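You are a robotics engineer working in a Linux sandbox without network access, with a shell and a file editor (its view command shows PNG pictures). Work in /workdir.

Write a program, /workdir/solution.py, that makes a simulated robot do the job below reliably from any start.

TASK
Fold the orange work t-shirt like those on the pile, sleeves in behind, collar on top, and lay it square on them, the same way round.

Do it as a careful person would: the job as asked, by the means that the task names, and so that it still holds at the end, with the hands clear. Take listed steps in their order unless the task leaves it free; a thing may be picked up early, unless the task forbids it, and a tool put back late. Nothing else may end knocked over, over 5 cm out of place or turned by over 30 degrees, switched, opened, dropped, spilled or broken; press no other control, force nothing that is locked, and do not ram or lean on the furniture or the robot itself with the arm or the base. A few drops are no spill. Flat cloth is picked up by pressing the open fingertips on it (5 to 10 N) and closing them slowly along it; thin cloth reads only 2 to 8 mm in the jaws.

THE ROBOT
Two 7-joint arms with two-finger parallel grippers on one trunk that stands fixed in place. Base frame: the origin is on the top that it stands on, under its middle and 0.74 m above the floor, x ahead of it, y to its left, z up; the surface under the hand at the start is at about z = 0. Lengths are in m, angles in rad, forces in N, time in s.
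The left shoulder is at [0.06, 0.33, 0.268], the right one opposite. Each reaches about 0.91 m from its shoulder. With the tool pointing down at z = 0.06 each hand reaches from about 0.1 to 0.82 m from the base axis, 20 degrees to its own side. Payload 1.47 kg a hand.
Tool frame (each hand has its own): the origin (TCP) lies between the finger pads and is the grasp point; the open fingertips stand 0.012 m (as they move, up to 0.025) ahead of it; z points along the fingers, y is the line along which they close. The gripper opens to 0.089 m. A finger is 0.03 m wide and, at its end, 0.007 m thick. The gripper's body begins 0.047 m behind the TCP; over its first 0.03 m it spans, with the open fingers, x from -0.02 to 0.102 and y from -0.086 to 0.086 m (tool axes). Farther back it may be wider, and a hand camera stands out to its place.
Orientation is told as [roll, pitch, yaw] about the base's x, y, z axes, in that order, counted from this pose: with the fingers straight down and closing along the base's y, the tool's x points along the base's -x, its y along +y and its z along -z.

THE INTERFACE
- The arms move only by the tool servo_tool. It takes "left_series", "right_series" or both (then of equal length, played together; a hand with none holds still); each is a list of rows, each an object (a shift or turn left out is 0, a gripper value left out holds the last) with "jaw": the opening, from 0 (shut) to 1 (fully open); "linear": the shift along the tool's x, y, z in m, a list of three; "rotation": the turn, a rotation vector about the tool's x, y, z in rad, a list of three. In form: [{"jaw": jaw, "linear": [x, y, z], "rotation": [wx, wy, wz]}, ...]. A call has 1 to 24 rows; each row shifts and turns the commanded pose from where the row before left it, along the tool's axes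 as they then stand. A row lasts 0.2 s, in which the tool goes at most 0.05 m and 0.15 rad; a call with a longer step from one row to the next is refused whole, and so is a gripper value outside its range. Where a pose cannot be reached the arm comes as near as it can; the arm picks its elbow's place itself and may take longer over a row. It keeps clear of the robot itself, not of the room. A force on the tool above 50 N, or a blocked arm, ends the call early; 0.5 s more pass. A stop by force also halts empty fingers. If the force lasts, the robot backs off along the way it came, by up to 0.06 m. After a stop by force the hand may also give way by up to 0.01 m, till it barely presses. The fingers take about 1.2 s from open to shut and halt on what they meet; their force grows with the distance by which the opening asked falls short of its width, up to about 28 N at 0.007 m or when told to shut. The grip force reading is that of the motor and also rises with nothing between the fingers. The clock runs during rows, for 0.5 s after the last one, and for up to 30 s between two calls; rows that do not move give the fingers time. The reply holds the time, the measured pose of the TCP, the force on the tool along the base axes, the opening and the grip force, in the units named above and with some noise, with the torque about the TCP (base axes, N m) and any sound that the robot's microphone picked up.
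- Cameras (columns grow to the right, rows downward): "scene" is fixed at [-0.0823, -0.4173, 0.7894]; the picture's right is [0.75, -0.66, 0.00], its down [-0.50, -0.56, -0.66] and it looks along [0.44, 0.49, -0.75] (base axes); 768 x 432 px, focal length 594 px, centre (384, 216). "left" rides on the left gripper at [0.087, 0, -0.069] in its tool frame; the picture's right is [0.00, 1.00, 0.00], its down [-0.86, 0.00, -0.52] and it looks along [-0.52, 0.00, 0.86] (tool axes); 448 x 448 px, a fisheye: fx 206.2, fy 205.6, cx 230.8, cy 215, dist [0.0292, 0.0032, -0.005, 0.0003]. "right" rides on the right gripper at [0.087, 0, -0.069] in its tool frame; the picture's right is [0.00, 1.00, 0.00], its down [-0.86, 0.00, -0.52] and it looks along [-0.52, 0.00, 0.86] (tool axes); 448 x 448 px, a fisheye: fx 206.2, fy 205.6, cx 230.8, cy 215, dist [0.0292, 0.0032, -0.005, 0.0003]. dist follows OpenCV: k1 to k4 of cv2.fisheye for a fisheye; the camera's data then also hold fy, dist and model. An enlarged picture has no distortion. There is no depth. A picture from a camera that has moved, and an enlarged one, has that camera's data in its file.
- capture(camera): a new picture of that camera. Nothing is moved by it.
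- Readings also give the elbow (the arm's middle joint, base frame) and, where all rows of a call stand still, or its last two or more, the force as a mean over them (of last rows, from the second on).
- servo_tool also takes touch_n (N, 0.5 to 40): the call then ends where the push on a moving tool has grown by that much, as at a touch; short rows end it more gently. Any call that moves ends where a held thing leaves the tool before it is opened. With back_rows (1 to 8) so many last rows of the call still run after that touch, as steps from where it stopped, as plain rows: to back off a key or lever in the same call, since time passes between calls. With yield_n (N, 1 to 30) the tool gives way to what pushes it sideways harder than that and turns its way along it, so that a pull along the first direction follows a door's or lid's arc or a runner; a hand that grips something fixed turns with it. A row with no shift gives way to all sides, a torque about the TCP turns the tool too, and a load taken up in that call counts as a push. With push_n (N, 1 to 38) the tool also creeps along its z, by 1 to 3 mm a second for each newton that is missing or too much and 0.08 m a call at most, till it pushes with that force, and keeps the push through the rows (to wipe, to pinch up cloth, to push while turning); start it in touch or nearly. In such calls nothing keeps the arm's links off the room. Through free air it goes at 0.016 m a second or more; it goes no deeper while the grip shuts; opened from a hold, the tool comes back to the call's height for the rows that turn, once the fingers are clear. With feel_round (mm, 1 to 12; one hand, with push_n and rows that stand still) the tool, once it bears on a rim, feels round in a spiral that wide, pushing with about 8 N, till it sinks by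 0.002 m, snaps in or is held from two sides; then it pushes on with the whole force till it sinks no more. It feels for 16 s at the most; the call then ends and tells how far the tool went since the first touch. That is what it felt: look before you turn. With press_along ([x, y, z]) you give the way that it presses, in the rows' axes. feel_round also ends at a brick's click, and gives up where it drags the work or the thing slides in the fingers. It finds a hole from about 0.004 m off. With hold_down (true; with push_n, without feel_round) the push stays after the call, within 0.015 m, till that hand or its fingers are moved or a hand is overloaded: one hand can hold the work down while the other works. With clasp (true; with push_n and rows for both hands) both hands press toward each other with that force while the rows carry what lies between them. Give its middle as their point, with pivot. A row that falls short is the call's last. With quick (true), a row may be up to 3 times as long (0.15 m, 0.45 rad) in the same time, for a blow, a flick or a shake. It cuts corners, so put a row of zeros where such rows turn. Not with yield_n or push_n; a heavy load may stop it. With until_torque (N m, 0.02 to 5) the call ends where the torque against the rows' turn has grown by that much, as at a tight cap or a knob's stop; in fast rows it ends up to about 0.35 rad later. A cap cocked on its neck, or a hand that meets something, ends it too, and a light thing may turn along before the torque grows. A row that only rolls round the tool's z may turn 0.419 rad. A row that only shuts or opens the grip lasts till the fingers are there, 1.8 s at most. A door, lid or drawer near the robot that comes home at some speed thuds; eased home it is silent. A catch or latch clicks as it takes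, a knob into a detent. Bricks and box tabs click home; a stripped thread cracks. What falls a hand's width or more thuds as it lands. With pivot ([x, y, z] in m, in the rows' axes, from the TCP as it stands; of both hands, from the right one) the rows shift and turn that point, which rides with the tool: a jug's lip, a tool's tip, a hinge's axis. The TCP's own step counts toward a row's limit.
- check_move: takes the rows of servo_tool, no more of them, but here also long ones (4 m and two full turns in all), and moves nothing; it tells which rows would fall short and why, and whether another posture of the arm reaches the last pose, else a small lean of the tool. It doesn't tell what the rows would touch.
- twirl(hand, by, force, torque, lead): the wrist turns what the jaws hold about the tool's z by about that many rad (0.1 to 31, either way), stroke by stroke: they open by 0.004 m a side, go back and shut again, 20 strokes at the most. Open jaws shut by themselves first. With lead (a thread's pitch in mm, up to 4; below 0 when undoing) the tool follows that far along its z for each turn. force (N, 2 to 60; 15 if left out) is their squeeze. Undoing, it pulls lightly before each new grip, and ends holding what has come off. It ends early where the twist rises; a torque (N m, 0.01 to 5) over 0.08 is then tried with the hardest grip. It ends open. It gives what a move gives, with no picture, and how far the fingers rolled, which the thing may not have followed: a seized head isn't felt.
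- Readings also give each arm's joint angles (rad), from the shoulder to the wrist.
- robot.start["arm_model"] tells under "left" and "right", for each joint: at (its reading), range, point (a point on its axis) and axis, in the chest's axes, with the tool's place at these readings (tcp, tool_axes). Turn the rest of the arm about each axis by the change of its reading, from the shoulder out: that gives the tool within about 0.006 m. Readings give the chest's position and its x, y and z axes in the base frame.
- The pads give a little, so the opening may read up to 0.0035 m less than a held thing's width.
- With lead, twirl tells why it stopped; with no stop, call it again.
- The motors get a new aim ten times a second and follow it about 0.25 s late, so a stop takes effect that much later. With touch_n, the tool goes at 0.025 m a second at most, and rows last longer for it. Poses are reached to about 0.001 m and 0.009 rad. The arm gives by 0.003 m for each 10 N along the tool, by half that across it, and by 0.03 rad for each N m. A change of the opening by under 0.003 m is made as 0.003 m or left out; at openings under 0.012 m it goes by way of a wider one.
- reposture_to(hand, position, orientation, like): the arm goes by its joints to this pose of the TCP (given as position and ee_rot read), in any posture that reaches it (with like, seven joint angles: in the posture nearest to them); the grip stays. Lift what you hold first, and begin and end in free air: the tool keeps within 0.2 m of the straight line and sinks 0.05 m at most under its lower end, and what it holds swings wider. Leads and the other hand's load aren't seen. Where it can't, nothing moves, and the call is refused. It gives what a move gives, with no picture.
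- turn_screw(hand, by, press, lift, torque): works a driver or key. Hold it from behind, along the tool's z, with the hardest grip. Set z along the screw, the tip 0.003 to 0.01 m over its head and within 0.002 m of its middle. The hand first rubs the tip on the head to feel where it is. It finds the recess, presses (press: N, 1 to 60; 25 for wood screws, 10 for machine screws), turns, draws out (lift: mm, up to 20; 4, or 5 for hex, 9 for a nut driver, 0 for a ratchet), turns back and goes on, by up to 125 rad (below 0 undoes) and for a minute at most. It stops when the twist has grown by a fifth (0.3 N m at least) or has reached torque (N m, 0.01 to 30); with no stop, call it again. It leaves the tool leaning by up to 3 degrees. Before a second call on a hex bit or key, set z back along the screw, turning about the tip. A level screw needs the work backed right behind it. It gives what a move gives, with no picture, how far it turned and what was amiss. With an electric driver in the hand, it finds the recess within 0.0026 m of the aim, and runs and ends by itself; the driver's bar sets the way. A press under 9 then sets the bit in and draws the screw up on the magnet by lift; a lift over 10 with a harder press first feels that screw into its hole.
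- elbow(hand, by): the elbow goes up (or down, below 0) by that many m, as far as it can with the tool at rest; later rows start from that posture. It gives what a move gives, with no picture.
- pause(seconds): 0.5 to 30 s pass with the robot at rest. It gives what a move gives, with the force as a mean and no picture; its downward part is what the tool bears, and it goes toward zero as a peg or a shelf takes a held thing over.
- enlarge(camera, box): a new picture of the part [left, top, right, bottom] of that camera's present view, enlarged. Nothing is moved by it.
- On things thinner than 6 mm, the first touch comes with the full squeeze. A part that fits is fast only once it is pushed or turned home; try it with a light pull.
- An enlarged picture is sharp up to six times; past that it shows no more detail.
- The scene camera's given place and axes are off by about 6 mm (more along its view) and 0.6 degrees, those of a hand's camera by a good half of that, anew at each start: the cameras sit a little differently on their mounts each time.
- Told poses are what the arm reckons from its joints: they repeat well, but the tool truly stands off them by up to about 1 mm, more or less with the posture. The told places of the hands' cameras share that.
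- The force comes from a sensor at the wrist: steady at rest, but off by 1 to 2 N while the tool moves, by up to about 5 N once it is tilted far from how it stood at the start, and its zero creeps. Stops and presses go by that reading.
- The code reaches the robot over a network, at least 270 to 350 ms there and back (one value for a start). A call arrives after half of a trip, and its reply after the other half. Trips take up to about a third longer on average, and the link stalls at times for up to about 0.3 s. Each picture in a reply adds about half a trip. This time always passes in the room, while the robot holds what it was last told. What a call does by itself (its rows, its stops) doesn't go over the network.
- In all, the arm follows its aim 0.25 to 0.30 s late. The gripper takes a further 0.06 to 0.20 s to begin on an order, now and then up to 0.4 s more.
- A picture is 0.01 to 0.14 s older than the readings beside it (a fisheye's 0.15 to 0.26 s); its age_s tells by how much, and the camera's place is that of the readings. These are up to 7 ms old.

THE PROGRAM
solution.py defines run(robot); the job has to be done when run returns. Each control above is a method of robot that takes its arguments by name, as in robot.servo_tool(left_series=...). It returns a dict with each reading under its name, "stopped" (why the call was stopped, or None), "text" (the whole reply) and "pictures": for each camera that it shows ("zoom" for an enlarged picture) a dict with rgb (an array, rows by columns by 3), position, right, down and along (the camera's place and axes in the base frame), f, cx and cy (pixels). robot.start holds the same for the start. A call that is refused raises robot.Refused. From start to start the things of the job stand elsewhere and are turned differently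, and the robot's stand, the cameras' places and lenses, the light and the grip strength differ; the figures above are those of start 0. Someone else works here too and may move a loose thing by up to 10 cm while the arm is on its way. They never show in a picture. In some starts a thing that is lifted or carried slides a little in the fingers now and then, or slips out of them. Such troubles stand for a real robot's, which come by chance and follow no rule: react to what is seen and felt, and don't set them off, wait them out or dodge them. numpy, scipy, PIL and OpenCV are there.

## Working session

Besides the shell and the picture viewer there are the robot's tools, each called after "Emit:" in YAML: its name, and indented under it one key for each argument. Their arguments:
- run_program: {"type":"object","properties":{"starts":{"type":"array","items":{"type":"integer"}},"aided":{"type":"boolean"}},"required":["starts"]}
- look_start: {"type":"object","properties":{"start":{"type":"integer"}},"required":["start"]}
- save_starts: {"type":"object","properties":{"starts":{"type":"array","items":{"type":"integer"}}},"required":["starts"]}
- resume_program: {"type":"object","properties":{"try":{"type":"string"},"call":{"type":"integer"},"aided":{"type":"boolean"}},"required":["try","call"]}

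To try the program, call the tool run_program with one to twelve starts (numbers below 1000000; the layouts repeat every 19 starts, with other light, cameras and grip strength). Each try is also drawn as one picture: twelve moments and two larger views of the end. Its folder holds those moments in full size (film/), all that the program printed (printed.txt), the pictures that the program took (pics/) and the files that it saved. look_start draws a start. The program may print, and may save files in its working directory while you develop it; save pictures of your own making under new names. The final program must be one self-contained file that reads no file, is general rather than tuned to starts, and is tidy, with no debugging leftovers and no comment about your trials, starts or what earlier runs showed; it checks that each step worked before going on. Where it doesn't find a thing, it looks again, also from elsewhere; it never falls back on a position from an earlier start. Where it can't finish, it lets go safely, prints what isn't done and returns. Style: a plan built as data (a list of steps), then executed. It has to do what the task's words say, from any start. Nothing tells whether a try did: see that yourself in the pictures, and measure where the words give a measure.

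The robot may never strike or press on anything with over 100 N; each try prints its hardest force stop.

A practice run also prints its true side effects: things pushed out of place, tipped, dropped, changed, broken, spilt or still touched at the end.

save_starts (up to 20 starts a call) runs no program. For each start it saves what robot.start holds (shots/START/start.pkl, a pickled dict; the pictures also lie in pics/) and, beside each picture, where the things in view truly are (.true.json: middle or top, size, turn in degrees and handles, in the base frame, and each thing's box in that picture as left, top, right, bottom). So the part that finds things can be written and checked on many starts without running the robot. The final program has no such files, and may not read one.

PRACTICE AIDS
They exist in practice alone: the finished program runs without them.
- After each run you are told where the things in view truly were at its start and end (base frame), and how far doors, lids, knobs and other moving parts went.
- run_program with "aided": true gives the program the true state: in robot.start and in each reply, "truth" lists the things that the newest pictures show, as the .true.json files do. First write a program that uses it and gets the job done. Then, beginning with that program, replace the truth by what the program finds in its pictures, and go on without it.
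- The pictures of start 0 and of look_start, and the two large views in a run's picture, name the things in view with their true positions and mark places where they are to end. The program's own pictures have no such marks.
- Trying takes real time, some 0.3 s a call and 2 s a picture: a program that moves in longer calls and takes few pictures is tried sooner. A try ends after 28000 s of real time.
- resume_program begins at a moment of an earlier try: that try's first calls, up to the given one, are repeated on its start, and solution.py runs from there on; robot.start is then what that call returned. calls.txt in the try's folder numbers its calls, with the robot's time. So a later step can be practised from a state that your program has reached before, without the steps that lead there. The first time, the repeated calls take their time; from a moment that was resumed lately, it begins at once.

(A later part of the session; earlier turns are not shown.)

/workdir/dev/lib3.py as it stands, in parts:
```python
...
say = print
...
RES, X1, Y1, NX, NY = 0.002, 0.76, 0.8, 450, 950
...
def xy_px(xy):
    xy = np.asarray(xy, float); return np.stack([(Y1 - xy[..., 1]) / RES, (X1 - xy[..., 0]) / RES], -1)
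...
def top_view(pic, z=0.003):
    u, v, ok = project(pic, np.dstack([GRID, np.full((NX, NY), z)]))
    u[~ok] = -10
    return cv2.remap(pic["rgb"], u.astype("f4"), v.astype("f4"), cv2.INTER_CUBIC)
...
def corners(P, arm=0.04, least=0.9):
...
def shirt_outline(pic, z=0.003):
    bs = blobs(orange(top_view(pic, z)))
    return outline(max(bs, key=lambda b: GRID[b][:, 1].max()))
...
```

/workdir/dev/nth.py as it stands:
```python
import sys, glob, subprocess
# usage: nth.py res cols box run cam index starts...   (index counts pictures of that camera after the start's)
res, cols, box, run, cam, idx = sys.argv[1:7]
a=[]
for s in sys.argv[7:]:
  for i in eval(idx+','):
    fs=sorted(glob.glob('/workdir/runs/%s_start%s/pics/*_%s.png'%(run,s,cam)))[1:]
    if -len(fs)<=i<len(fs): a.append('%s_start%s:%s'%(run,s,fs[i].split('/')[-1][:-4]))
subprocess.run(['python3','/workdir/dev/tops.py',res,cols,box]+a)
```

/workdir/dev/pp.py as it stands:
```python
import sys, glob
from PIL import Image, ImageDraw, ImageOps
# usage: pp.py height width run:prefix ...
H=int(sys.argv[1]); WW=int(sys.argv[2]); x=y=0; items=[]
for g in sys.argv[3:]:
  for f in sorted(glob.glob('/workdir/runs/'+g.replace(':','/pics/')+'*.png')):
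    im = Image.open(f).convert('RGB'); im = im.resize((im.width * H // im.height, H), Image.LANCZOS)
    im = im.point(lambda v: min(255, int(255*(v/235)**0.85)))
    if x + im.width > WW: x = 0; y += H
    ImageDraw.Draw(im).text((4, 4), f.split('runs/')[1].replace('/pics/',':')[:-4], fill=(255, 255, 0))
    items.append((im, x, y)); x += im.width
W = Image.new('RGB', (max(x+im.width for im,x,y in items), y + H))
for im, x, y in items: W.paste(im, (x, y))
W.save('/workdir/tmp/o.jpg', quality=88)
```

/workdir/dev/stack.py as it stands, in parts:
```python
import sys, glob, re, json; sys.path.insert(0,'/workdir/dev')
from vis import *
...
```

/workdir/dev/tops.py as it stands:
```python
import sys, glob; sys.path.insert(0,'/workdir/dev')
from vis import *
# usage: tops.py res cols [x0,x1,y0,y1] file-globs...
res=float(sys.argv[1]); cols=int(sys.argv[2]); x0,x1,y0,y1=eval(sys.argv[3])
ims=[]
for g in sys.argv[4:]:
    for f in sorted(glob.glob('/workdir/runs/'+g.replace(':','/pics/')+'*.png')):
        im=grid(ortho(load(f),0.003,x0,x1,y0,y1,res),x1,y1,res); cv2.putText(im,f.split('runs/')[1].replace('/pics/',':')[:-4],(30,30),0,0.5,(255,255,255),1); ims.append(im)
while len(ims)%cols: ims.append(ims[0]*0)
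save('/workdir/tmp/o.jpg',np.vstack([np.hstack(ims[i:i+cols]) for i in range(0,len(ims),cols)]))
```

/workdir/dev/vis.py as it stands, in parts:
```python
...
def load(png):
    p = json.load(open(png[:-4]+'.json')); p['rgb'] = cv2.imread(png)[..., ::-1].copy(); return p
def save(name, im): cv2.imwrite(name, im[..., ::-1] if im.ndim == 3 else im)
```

View /workdir/tmp/o.jpg

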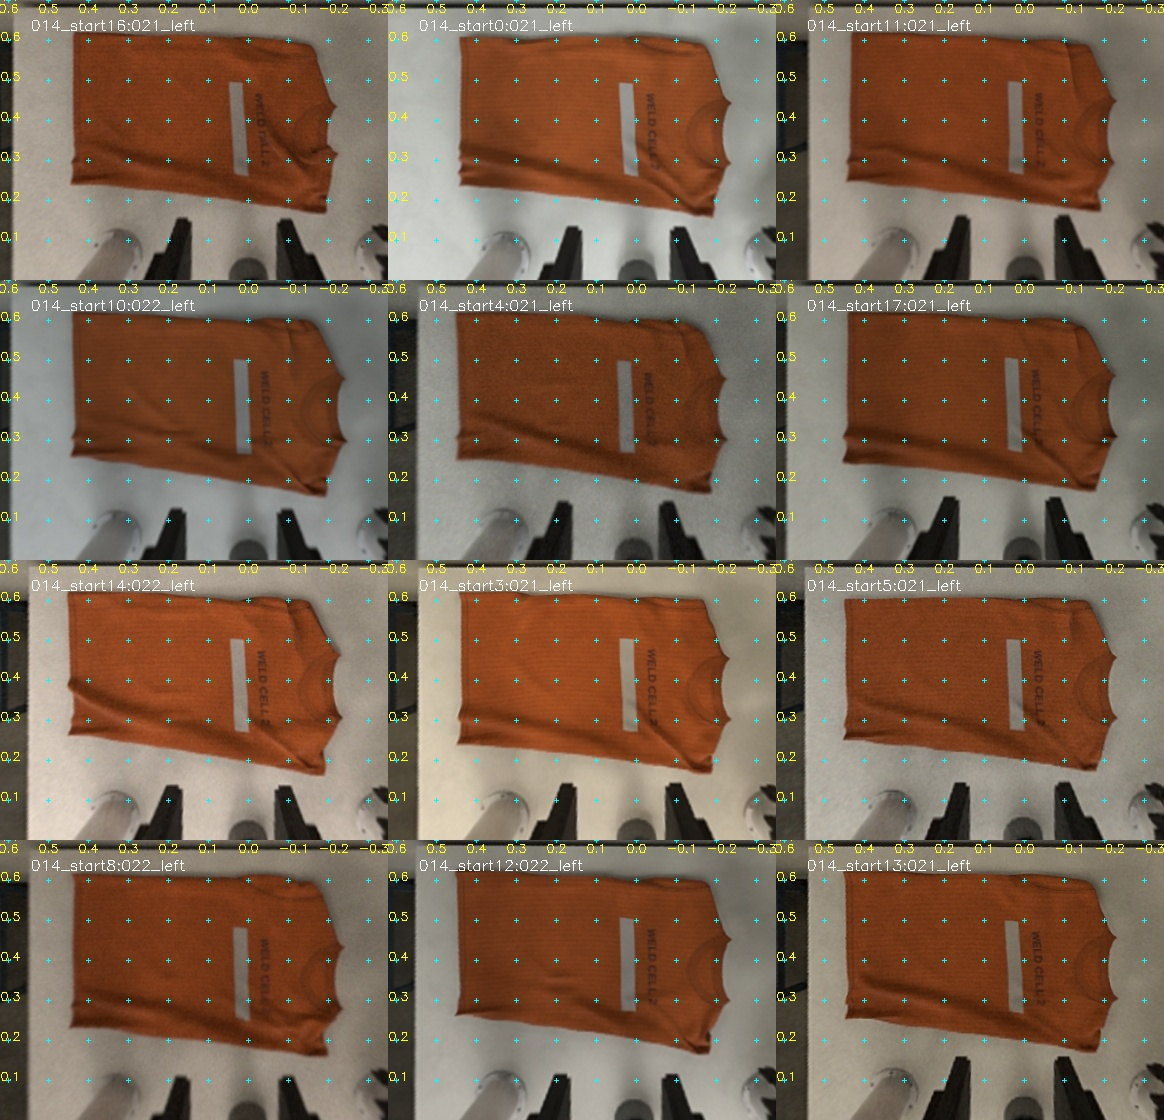

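```bash
cd /workdir; ls -d runs/010*; ls runs/010_start16/pics | grep png | tr '\n' ' '; for d in runs/010*; do echo $d $(head -1 $d/printed.txt); done; S=$(ls -d runs/010* | sed 's/.*start//' | tr '\n' ' '); python3 dev/nth.py 0.0025 3 0.1,0.7,-0.4,0.55 010 right 2 $S
```

```text
runs/010_start0
runs/010_start10
runs/010_start11
runs/010_start12
runs/010_start13
runs/010_start14
runs/010_start16
runs/010_start17
runs/010_start3
runs/010_start4
runs/010_start5
runs/010_start8
000_left.png 000_right.png 000_scene.png 003_left.png 004_right.png 009_left.png 012_left.png 020_right.png 026_scene.png 031_right.png 039_scene.png 041_right.png 049_scene.png 050_left.png 052_scene.png 054_scene.png 056_right.png 057_scene.png 058_zoom.png runs/010_start0 variant 0
runs/010_start10 variant 6
runs/010_start11 variant 4
runs/010_start12 variant 10
runs/010_start13 variant 11
runs/010_start14 variant 2
runs/010_start16 variant 3
runs/010_start17 variant 5
runs/010_start3 variant 7
runs/010_start4 variant 1
runs/010_start5 variant 8
runs/010_start8 variant 9
```

View /workdir/tmp/o.jpg

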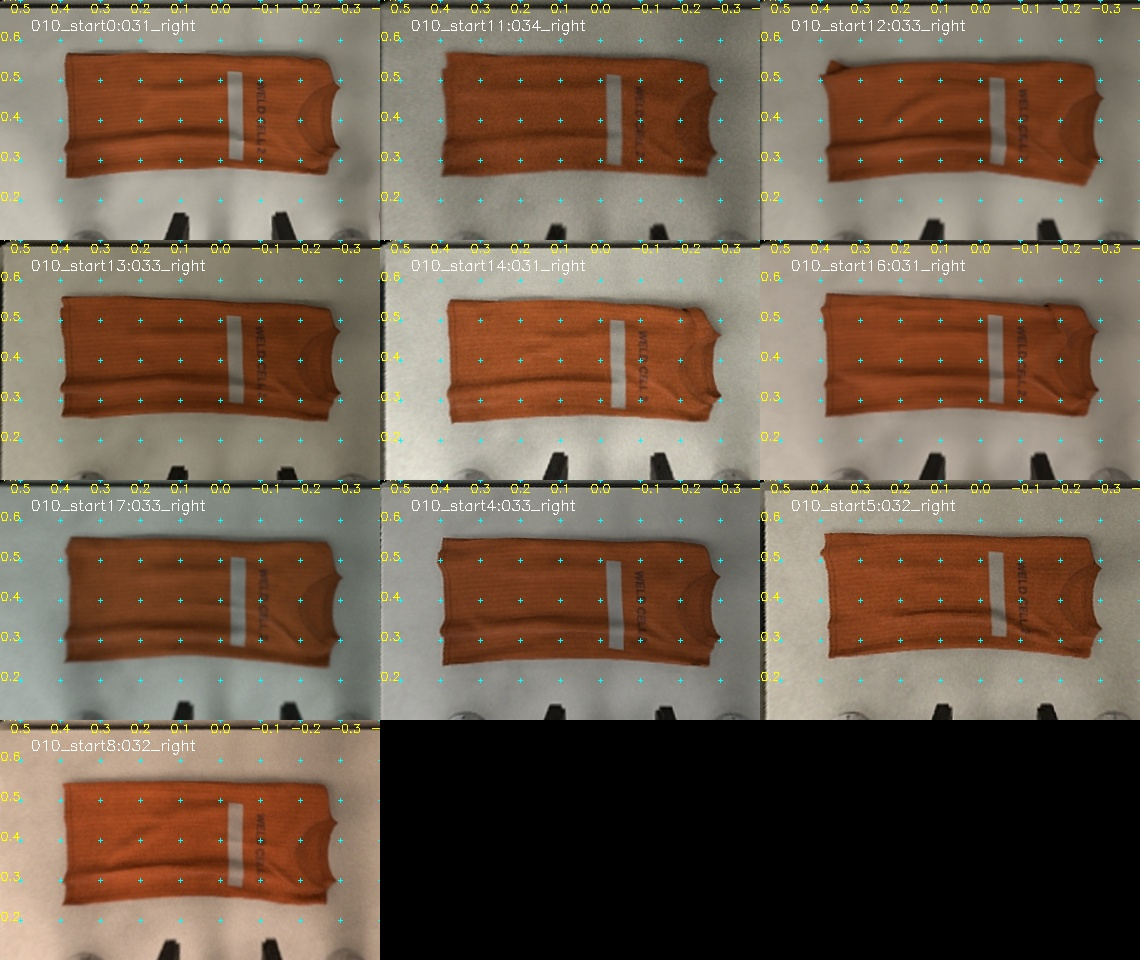

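```bash
cd /workdir; S=$(ls -d runs/010* | sed 's/.*start//' | tr '\n' ' '); python3 dev/nth.py 0.0015 4 0.1,0.7,-0.35,0.15 010 right 3 16 11 17 5 8 12 13 10 3; cp tmp/o.jpg tmp/o2.jpg; python3 dev/pp.py 300 1620 010_start16:039 010_start11:042_s 010_start17:041_s 010_start5:040_s 010_start8:040_s 010_start12:041_s 010_start13:041_s; ls runs/010_start1[1237]/pics runs/010_start[58]/pics | grep scene.png | tr '\n' ' '
```

```text
000_scene.png 028_scene.png 043_scene.png 053_scene.png 055_scene.png 058_scene.png 000_scene.png 027_scene.png 043_scene.png 053_scene.png 055_scene.png 058_scene.png 000_scene.png 027_scene.png 041_scene.png 052_scene.png 054_scene.png 057_scene.png 000_scene.png 027_scene.png 042_scene.png 052_scene.png 055_scene.png 057_scene.png 060_scene.png 000_scene.png 027_scene.png 041_scene.png 051_scene.png 053_scene.png 056_scene.png 000_scene.png 026_scene.png 041_scene.png 050_scene.png 052_scene.png 055_scene.png 
```

View /workdir/tmp/o2.jpg

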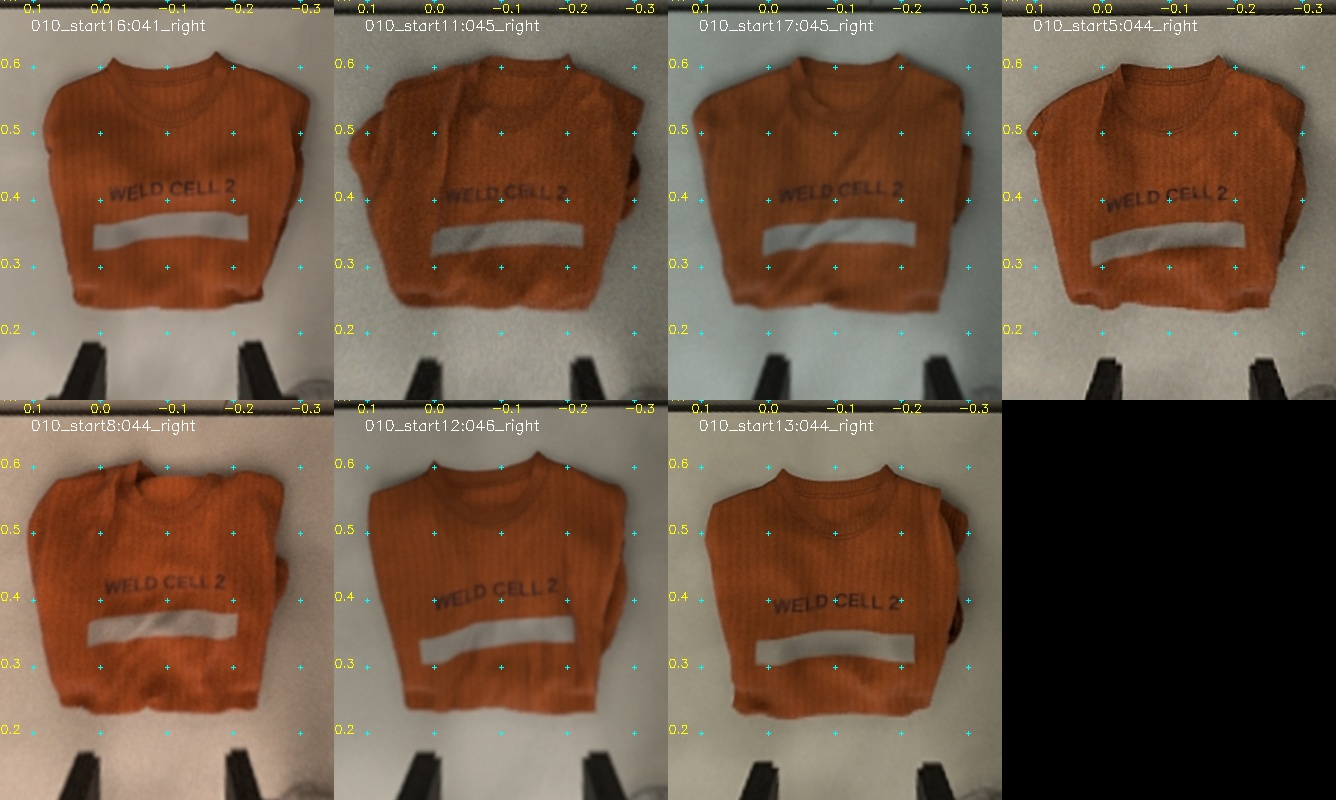

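```bash
cd /workdir; python3 dev/nth.py 0.001 4 0.12,0.45,-0.27,0.08 014 left 3 16 0 11 10 4 17 14 3 5 8 12 13; python3 -c "
import cv2,numpy as np
im=cv2.imread('tmp/o.jpg'); cv2.imwrite('tmp/o2.jpg',(255*(im/200.)**0.9).clip(0,255).astype('u1'))"; python3 dev/nth.py 0.001 4 0.3,0.62,0.0,0.35 014 left 5 16 0 11 10 4 17 14 3 5 8 12 13;  python3 -c "
import cv2,numpy as np
im=cv2.imread('tmp/o.jpg'); cv2.imwrite('tmp/o.jpg',(255*(im/200.)**0.9).clip(0,255).astype('u1'))"; grep -H "^spots" runs/014*/log.txt
```

```text
runs/014_start0/log.txt:spots [0.196189   0.14350919] [ 0.20711437 -0.14715915]
runs/014_start10/log.txt:spots [0.1757439  0.17673762] [ 0.19748958 -0.19014754]
runs/014_start11/log.txt:spots [0.17778664 0.16363181] [ 0.1978118  -0.17773052]
runs/014_start12/log.txt:spots [0.19646229 0.14503432] [ 0.19936421 -0.14191131]
runs/014_start13/log.txt:spots [0.19009759 0.16850646] [ 0.19739769 -0.1691969 ]
runs/014_start14/log.txt:spots [0.17025833 0.17664798] [ 0.19481104 -0.19234044]
runs/014_start16/log.txt:spots [0.17648265 0.16892433] [ 0.20238619 -0.17806046]
runs/014_start17/log.txt:spots [0.18073335 0.15897297] [ 0.19829216 -0.16990808]
runs/014_start3/log.txt:spots [0.19094266 0.14251178] [ 0.20576084 -0.14575266]
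runs/014_start4/log.txt:spots [0.19250999 0.14515754] [ 0.20063019 -0.14855881]
runs/014_start5/log.txt:spots [0.18350411 0.1626434 ] [ 0.20045371 -0.16867353]
runs/014_start8/log.txt:spots [0.18397008 0.18095507] [ 0.20123664 -0.18394888]
```

View /workdir/tmp/o2.jpg

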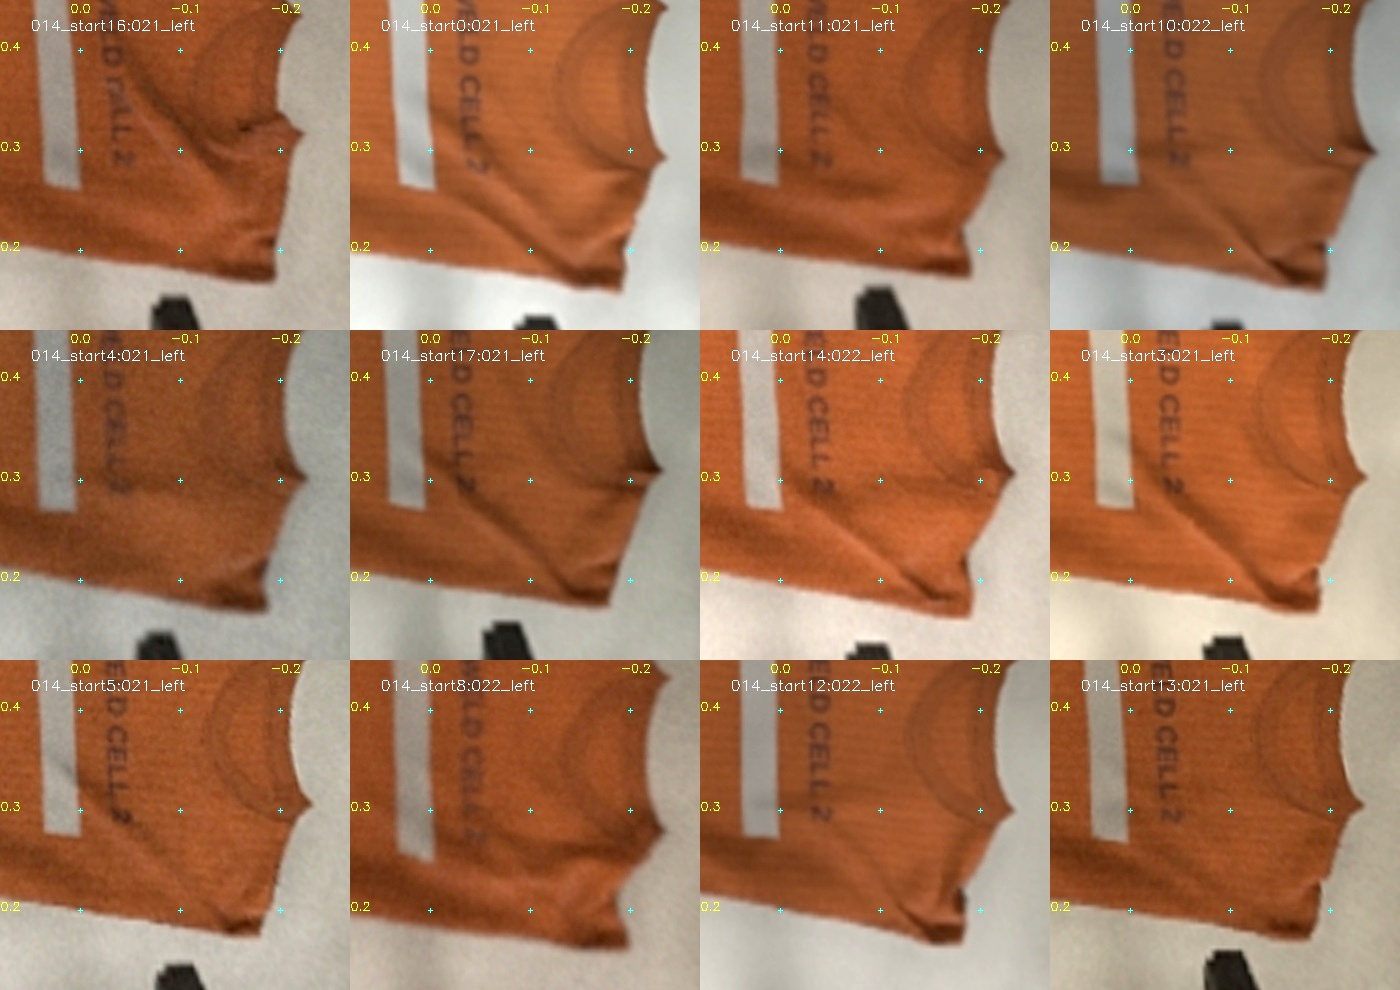

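View /workdir/tmp/o.jpg

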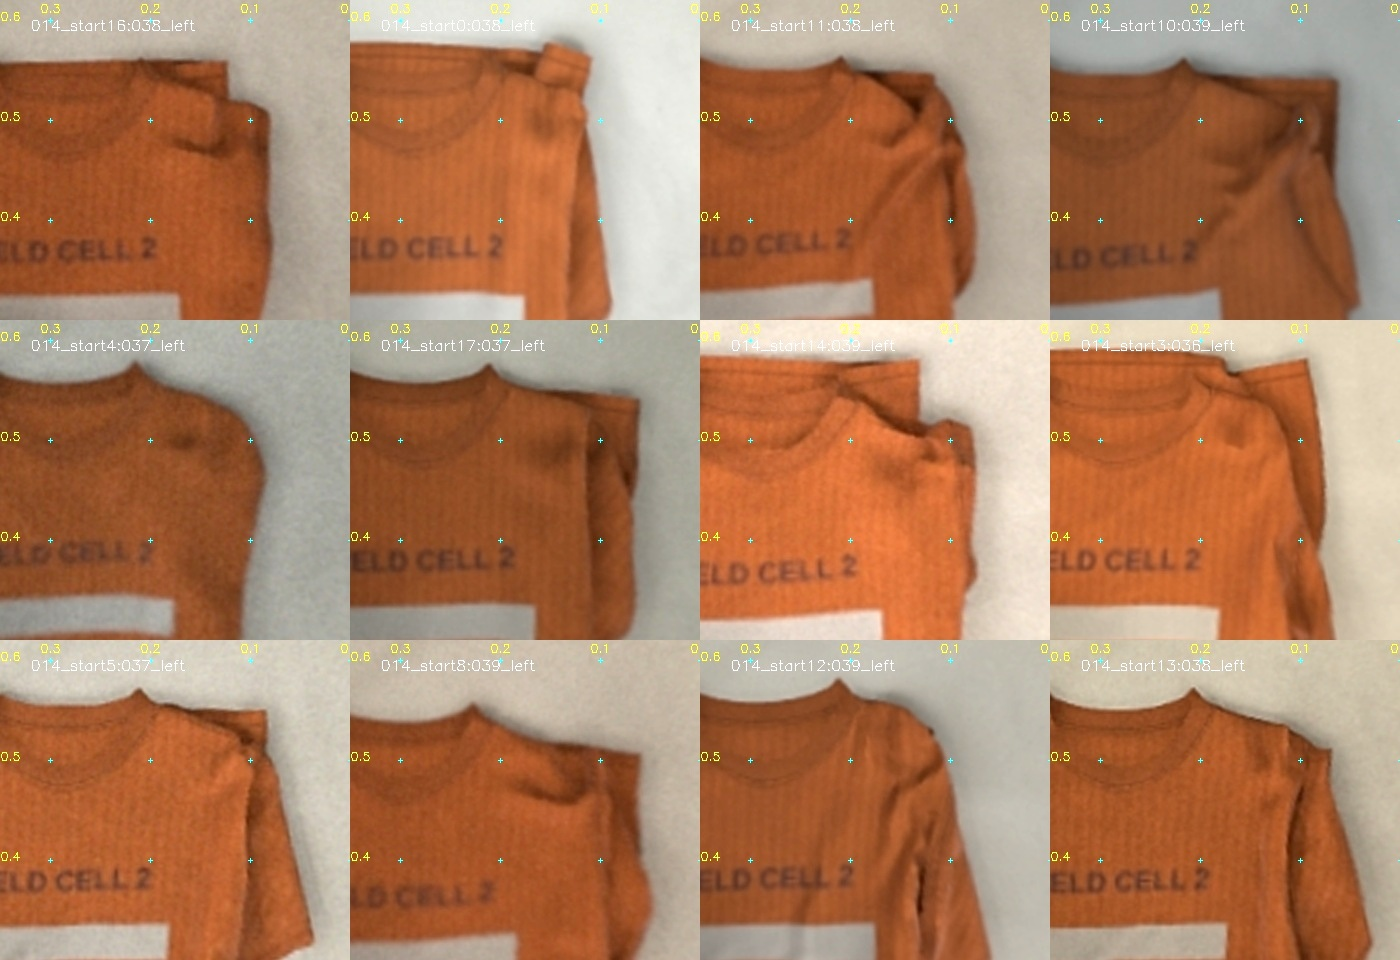

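```bash
cd /workdir; a=""; for s in 16 0 17 13; do for c in left right; do f=$(ls runs/014_start$s/pics/*_$c.png | sed -n $([ $c = left ] && echo 6 || echo 3)p); a="$a 014_start$s:$(basename $f .png)"; done; done; for s in 16 0 17 13; do f=$(ls runs/014_start$s/pics/*_left.png | sed -n 8p); a="$a 014_start$s:$(basename $f .png)"; done;  python3 dev/pp.py 360 1500 $a; for s in 16 0 11 10 4 17 14 3 5 8 12 13; do echo $s $(grep -A3 "== hang t" runs/014_start$s/log.txt | tail -1 | cut -c10-62) $(grep -A3 "== reversal" runs/014_start$s/log.txt | tail -1 | cut -c10-62) $(grep -A1 "== reversal" runs/014_start$s/log.txt | tail -1 | cut -c6-32) $(grep -A3 "== halved" runs/014_start$s/log.txt | tail -1 | cut -c10-62) $(grep -A1 "== halved" runs/014_start$s/log.txt | tail -1 | cut -c6-14); done
```

```text
16 [[0.547, 0.517, 0.028], [0.621, 0.194, 0.037], [0.65 [[0.533, 0.531, 0.002], [0.551, 0.171, 0.011], [0.21 [0.1948, 0.4669, 0.3259] e [[0.538, 0.532, 0.002], [0.554, 0.178, 0.011], [0.38 [0.5, 0.
0 [[0.543, 0.497, 0.017], [0.626, 0.16, 0.032], [0.647 [[0.545, 0.516, 0.002], [0.564, 0.153, 0.027], [0.20 [0.1944, 0.4343, 0.3396] e [[0.548, 0.52, 0.002], [0.577, 0.158, 0.016], [0.34, [0.5159,
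11 [[0.603, 0.508, 0.029], [0.63, 0.197, 0.049], [0.618 [[0.545, 0.522, 0.002], [0.535, 0.171, 0.021], [0.20 [0.1962, 0.4616, 0.3322] e [[0.548, 0.522, 0.002], [0.543, 0.174, 0.016], [0.41 [0.5082,
10 [[0.59, 0.502, 0.028], [0.62, 0.172, 0.05], [0.666, [[0.541, 0.532, 0.002], [0.534, 0.073, 0.012], [0.22 [0.2038, 0.4739, 0.3137] e [[0.545, 0.53, 0.002], [0.539, 0.073, 0.012], [0.408 [0.5016,
4 [[0.551, 0.496, 0.028], [0.607, 0.242, 0.064], [0.65 [[0.543, 0.499, 0.014], [0.527, 0.186, 0.012], [0.21 [0.2051, 0.436, 0.3302] er [[0.544, 0.501, 0.015], [0.539, 0.186, 0.008], [0.46 [0.5152,
17 [[0.591, 0.494, 0.031], [0.597, 0.147, 0.035], [0.66 [[0.537, 0.513, 0.002], [0.534, 0.066, 0.013], [0.19 [0.2055, 0.4547, 0.3207] e [[0.538, 0.513, 0.002], [0.537, 0.064, 0.014], [0.34 [0.5082,
14 [[0.631, 0.446, 0.026], [0.618, 0.206, 0.049], [0.66 [[0.577, 0.495, 0.007], [0.563, 0.203, 0.006], [0.21 [0.1947, 0.4751, 0.3246] e [[0.581, 0.495, 0.008], [0.562, 0.204, 0.006], [0.42 [0.5013,
3 [[0.574, 0.493, 0.022], [0.616, 0.144, 0.026], [0.66 [[0.569, 0.51, 0.002], [0.569, 0.095, 0.009], [0.248 [0.1952, 0.4346, 0.3362] e [[0.577, 0.514, 0.002], [0.579, 0.093, 0.007], [0.31 [0.517,
5 [[0.567, 0.481, 0.028], [0.608, 0.155, 0.029], [0.68 [[0.529, 0.503, 0.014], [0.545, 0.09, 0.013], [0.203 [0.1847, 0.4564, 0.3414] e [[0.535, 0.503, 0.014], [0.549, 0.083, 0.011], [0.36 [0.5075,
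8 [[0.548, 0.523, 0.019], [0.59, 0.09, 0.038], [0.66, [[0.52, 0.525, 0.002], [0.503, 0.069, 0.002], [0.209 [0.2061, 0.4734, 0.3149] e [[0.528, 0.525, 0.002], [0.51, 0.07, 0.002], [0.382, [0.5019,
12 [[0.549, 0.484, 0.017], [0.643, 0.14, 0.036], [0.63, [[0.527, 0.515, 0.002], [0.538, 0.157, 0.007], [0.23 [0.2058, 0.4329, 0.3303] e [[0.529, 0.518, 0.002], [0.549, 0.158, 0.005], [0.37 [0.5169,
13 [[0.575, 0.527, 0.025], [0.6, 0.104, 0.03], [0.641, [[0.509, 0.536, 0.002], [0.498, 0.073, 0.002], [0.23 [0.1945, 0.4591, 0.331] er [[0.511, 0.536, 0.002], [0.508, 0.069, 0.002], [0.36 [0.5071,
```

View /workdir/tmp/o.jpg

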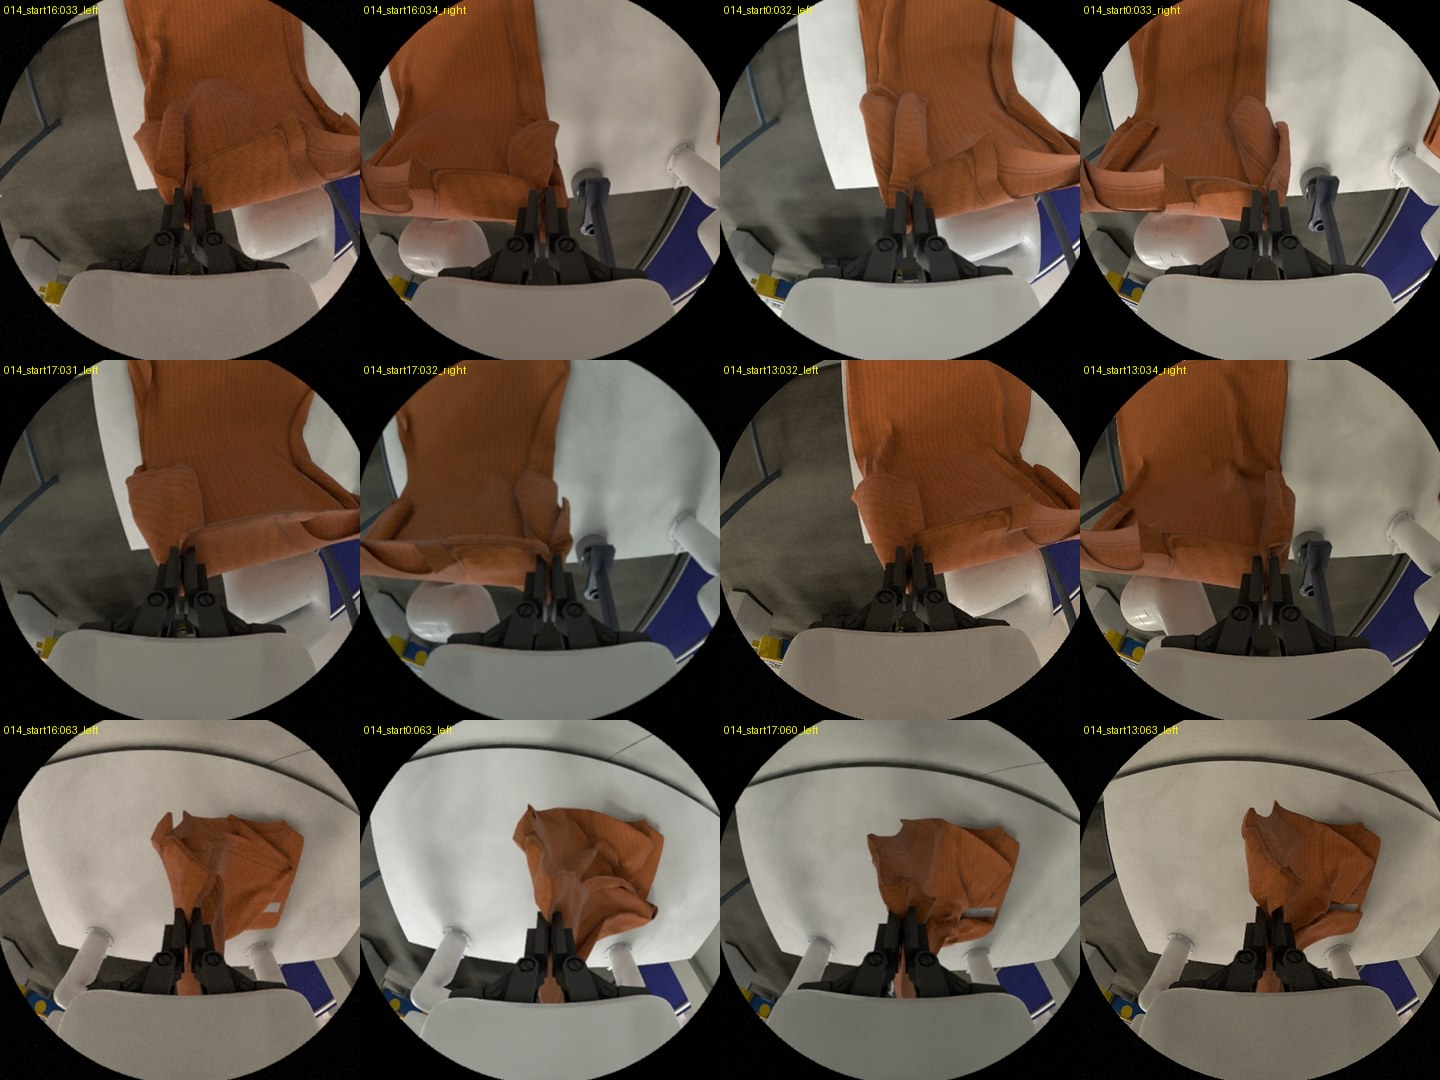

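```bash
cd /workdir; ls -d runs/00[2-8]*; cat > dev/heap.py <<'E'
import sys, glob, os; sys.path.insert(0,'/workdir/dev'); os.chdir('/workdir/tmp')
from lib3 import *
from vis import load, save
run, idx = sys.argv[1], int(sys.argv[2]); ims=[]
for s in sys.argv[3:]:
    f=sorted(glob.glob('/workdir/runs/%s_start%s/pics/*_left.png'%(run,s)))[1:][idx]
    pic=load(f); im=top_view(pic); P=shirt_outline(pic); im=im.copy()
    cv2.polylines(im,[xy_px(P).round().astype('i4')],True,(0,255,0),1)
    cs=corners(P)
    for c in cs:
        p=tuple(xy_px(c['p']).round().astype(int).tolist()); cv2.circle(im,p,3,(0,0,255),-1); cv2.putText(im,'%d'%np.degrees(c['angle']),p,0,0.45,(255,255,255),1)
    say(s,[(c['p'].round(2).tolist(),int(np.degrees(c['angle'])),round(((cs[(k+1)%len(cs)]['i']-c['i'])%len(P))*RES,2)) for k,c in enumerate(cs)])
    ims.append(im[60:420,280:650])
while len(ims)%4: ims.append(ims[0]*0)
save('/workdir/tmp/o.jpg',np.vstack([np.hstack(ims[i:i+4]) for i in range(0,len(ims),4)]))
E
python3 dev/heap.py 014 0 16 0 11 10 4 17 14 3 5 8 12 13; cp tmp/o.jpg tmp/o2.jpg; python3 dev/heap.py 014 1 16 0 11 10 4 17 14 3 5 8 12 13
```

```text
runs/002_start1
runs/003_start0
runs/004_start16
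runs/005_start12
runs/005_start17
runs/005_start3
runs/005_start7
runs/007_start11
runs/007_start16
runs/008_start0
runs/008_start11
runs/008_start16
runs/008_start17
16 [([0.44, 0.09], 89, np.float64(0.49)), ([0.03, -0.09], 103, np.float64(0.37)), ([0.27, -0.34], 87, np.float64(0.15)), ([0.42, -0.36], 92, np.float64(0.55))]
0 [([0.41, 0.1], 89, np.float64(0.49)), ([0.03, -0.13], 103, np.float64(0.37)), ([0.29, -0.35], 85, np.float64(0.15)), ([0.44, -0.35], 91, np.float64(0.56))]
11 [([0.43, 0.04], 89, np.float64(0.48)), ([0.02, -0.1], 104, np.float64(0.37)), ([0.22, -0.37], 85, np.float64(0.15)), ([0.37, -0.4], 91, np.float64(0.55))]
10 [([0.35, 0.12], 88, np.float64(0.49)), ([0.02, -0.18], 104, np.float64(0.38)), ([0.31, -0.35], 84, np.float64(0.15)), ([0.47, -0.33], 91, np.float64(0.56))]
4 [([0.35, 0.11], 87, np.float64(0.48)), ([0.02, -0.18], 104, np.float64(0.37)), ([0.32, -0.35], 84, np.float64(0.15)), ([0.47, -0.33], 91, np.float64(0.55))]
17 [([0.43, 0.06], 89, np.float64(0.49)), ([0.02, -0.12], 103, np.float64(0.37)), ([0.26, -0.37], 89, np.float64(0.15)), ([0.41, -0.39], 93, np.float64(0.56))]
14 [([0.37, 0.09], 88, np.float64(0.49)), ([-0.01, -0.15], 104, np.float64(0.38)), ([0.26, -0.37], 87, np.float64(0.15)), ([0.42, -0.37], 92, np.float64(0.56))]
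3 [([0.46, 0.02], 89, np.float64(0.49)), ([0.02, -0.08], 101, np.float64(0.38)), ([0.21, -0.38], 88, np.float64(0.15)), ([0.35, -0.42], 92, np.float64(0.56))]
5 [([0.38, 0.09], 88, np.float64(0.48)), ([0.03, -0.18], 103, np.float64(0.37)), ([0.32, -0.37], 87, np.float64(0.15)), ([0.47, -0.35], 91, np.float64(0.55))]
8 [([0.35, 0.12], 87, np.float64(0.48)), ([0.02, -0.17], 103, np.float64(0.37)), ([0.31, -0.34], 82, np.float64(0.15)), ([0.46, -0.32], 92, np.float64(0.55))]
12 [([0.33, 0.13], 87, np.float64(0.49)), ([0.05, -0.21], 104, np.float64(0.38)), ([0.37, -0.34], 82, np.float64(0.15)), ([0.51, -0.29], 91, np.float64(0.55))]
13 [([0.35, 0.11], 89, np.float64(0.48)), ([0.02, -0.18], 105, np.float64(0.37)), ([0.31, -0.35], 87, np.float64(0.15)), ([0.47, -0.32], 92, np.float64(0.55))]
16 [([0.51, -0.1], 79, np.float64(0.34)), ([0.39, 0.16], 89, np.float64(0.49)), ([0.15, -0.21], 89, np.float64(0.23)), ([0.37, -0.27], 114, np.float64(0.22))]
0 [([0.51, -0.1], 78, np.float64(0.34)), ([0.35, 0.16], 89, np.float64(0.49)), ([0.17, -0.25], 90, np.float64(0.43))]
11 [([0.51, -0.1], 60, np.float64(0.34)), ([0.37, 0.13], 90, np.float64(0.48)), ([0.16, -0.25], 90, np.float64(0.44))]
10 [([0.51, -0.1], 73, np.float64(0.37)), ([0.29, 0.16], 89, np.float64(0.49)), ([0.18, -0.29], 89, np.float64(0.42))]
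4 [([0.51, -0.11], 74, np.float64(0.37)), ([0.29, 0.15], 89, np.float64(0.49)), ([0.17, -0.28], 90, np.float64(0.42))]
17 [([0.38, 0.14], 90, np.float64(0.49)), ([0.16, -0.25], 89, np.float64(0.44)), ([0.51, -0.1], 64, np.float64(0.33))]
14 [([0.51, -0.1], 65, np.float64(0.37)), ([0.3, 0.15], 89, np.float64(0.5)), ([0.17, -0.29], 89, np.float64(0.43))]
3 [([0.41, 0.13], 89, np.float64(0.49)), ([0.16, -0.25], 88, np.float64(0.44)), ([0.51, -0.1], 61, np.float64(0.32))]
5 [([0.51, -0.11], 66, np.float64(0.35)), ([0.33, 0.14], 90, np.float64(0.48)), ([0.16, -0.27], 90, np.float64(0.42))]
8 [([0.51, -0.09], 84, np.float64(0.36)), ([0.3, 0.17], 89, np.float64(0.48)), ([0.17, -0.27], 89, np.float64(0.44))]
12 [([0.5, -0.11], 62, np.float64(0.38)), ([0.28, 0.16], 91, np.float64(0.49)), ([0.17, -0.29], 88, np.float64(0.43))]
13 [([0.51, -0.09], 64, np.float64(0.38)), ([0.29, 0.16], 90, np.float64(0.49)), ([0.17, -0.27], 89, np.float64(0.43))]
```

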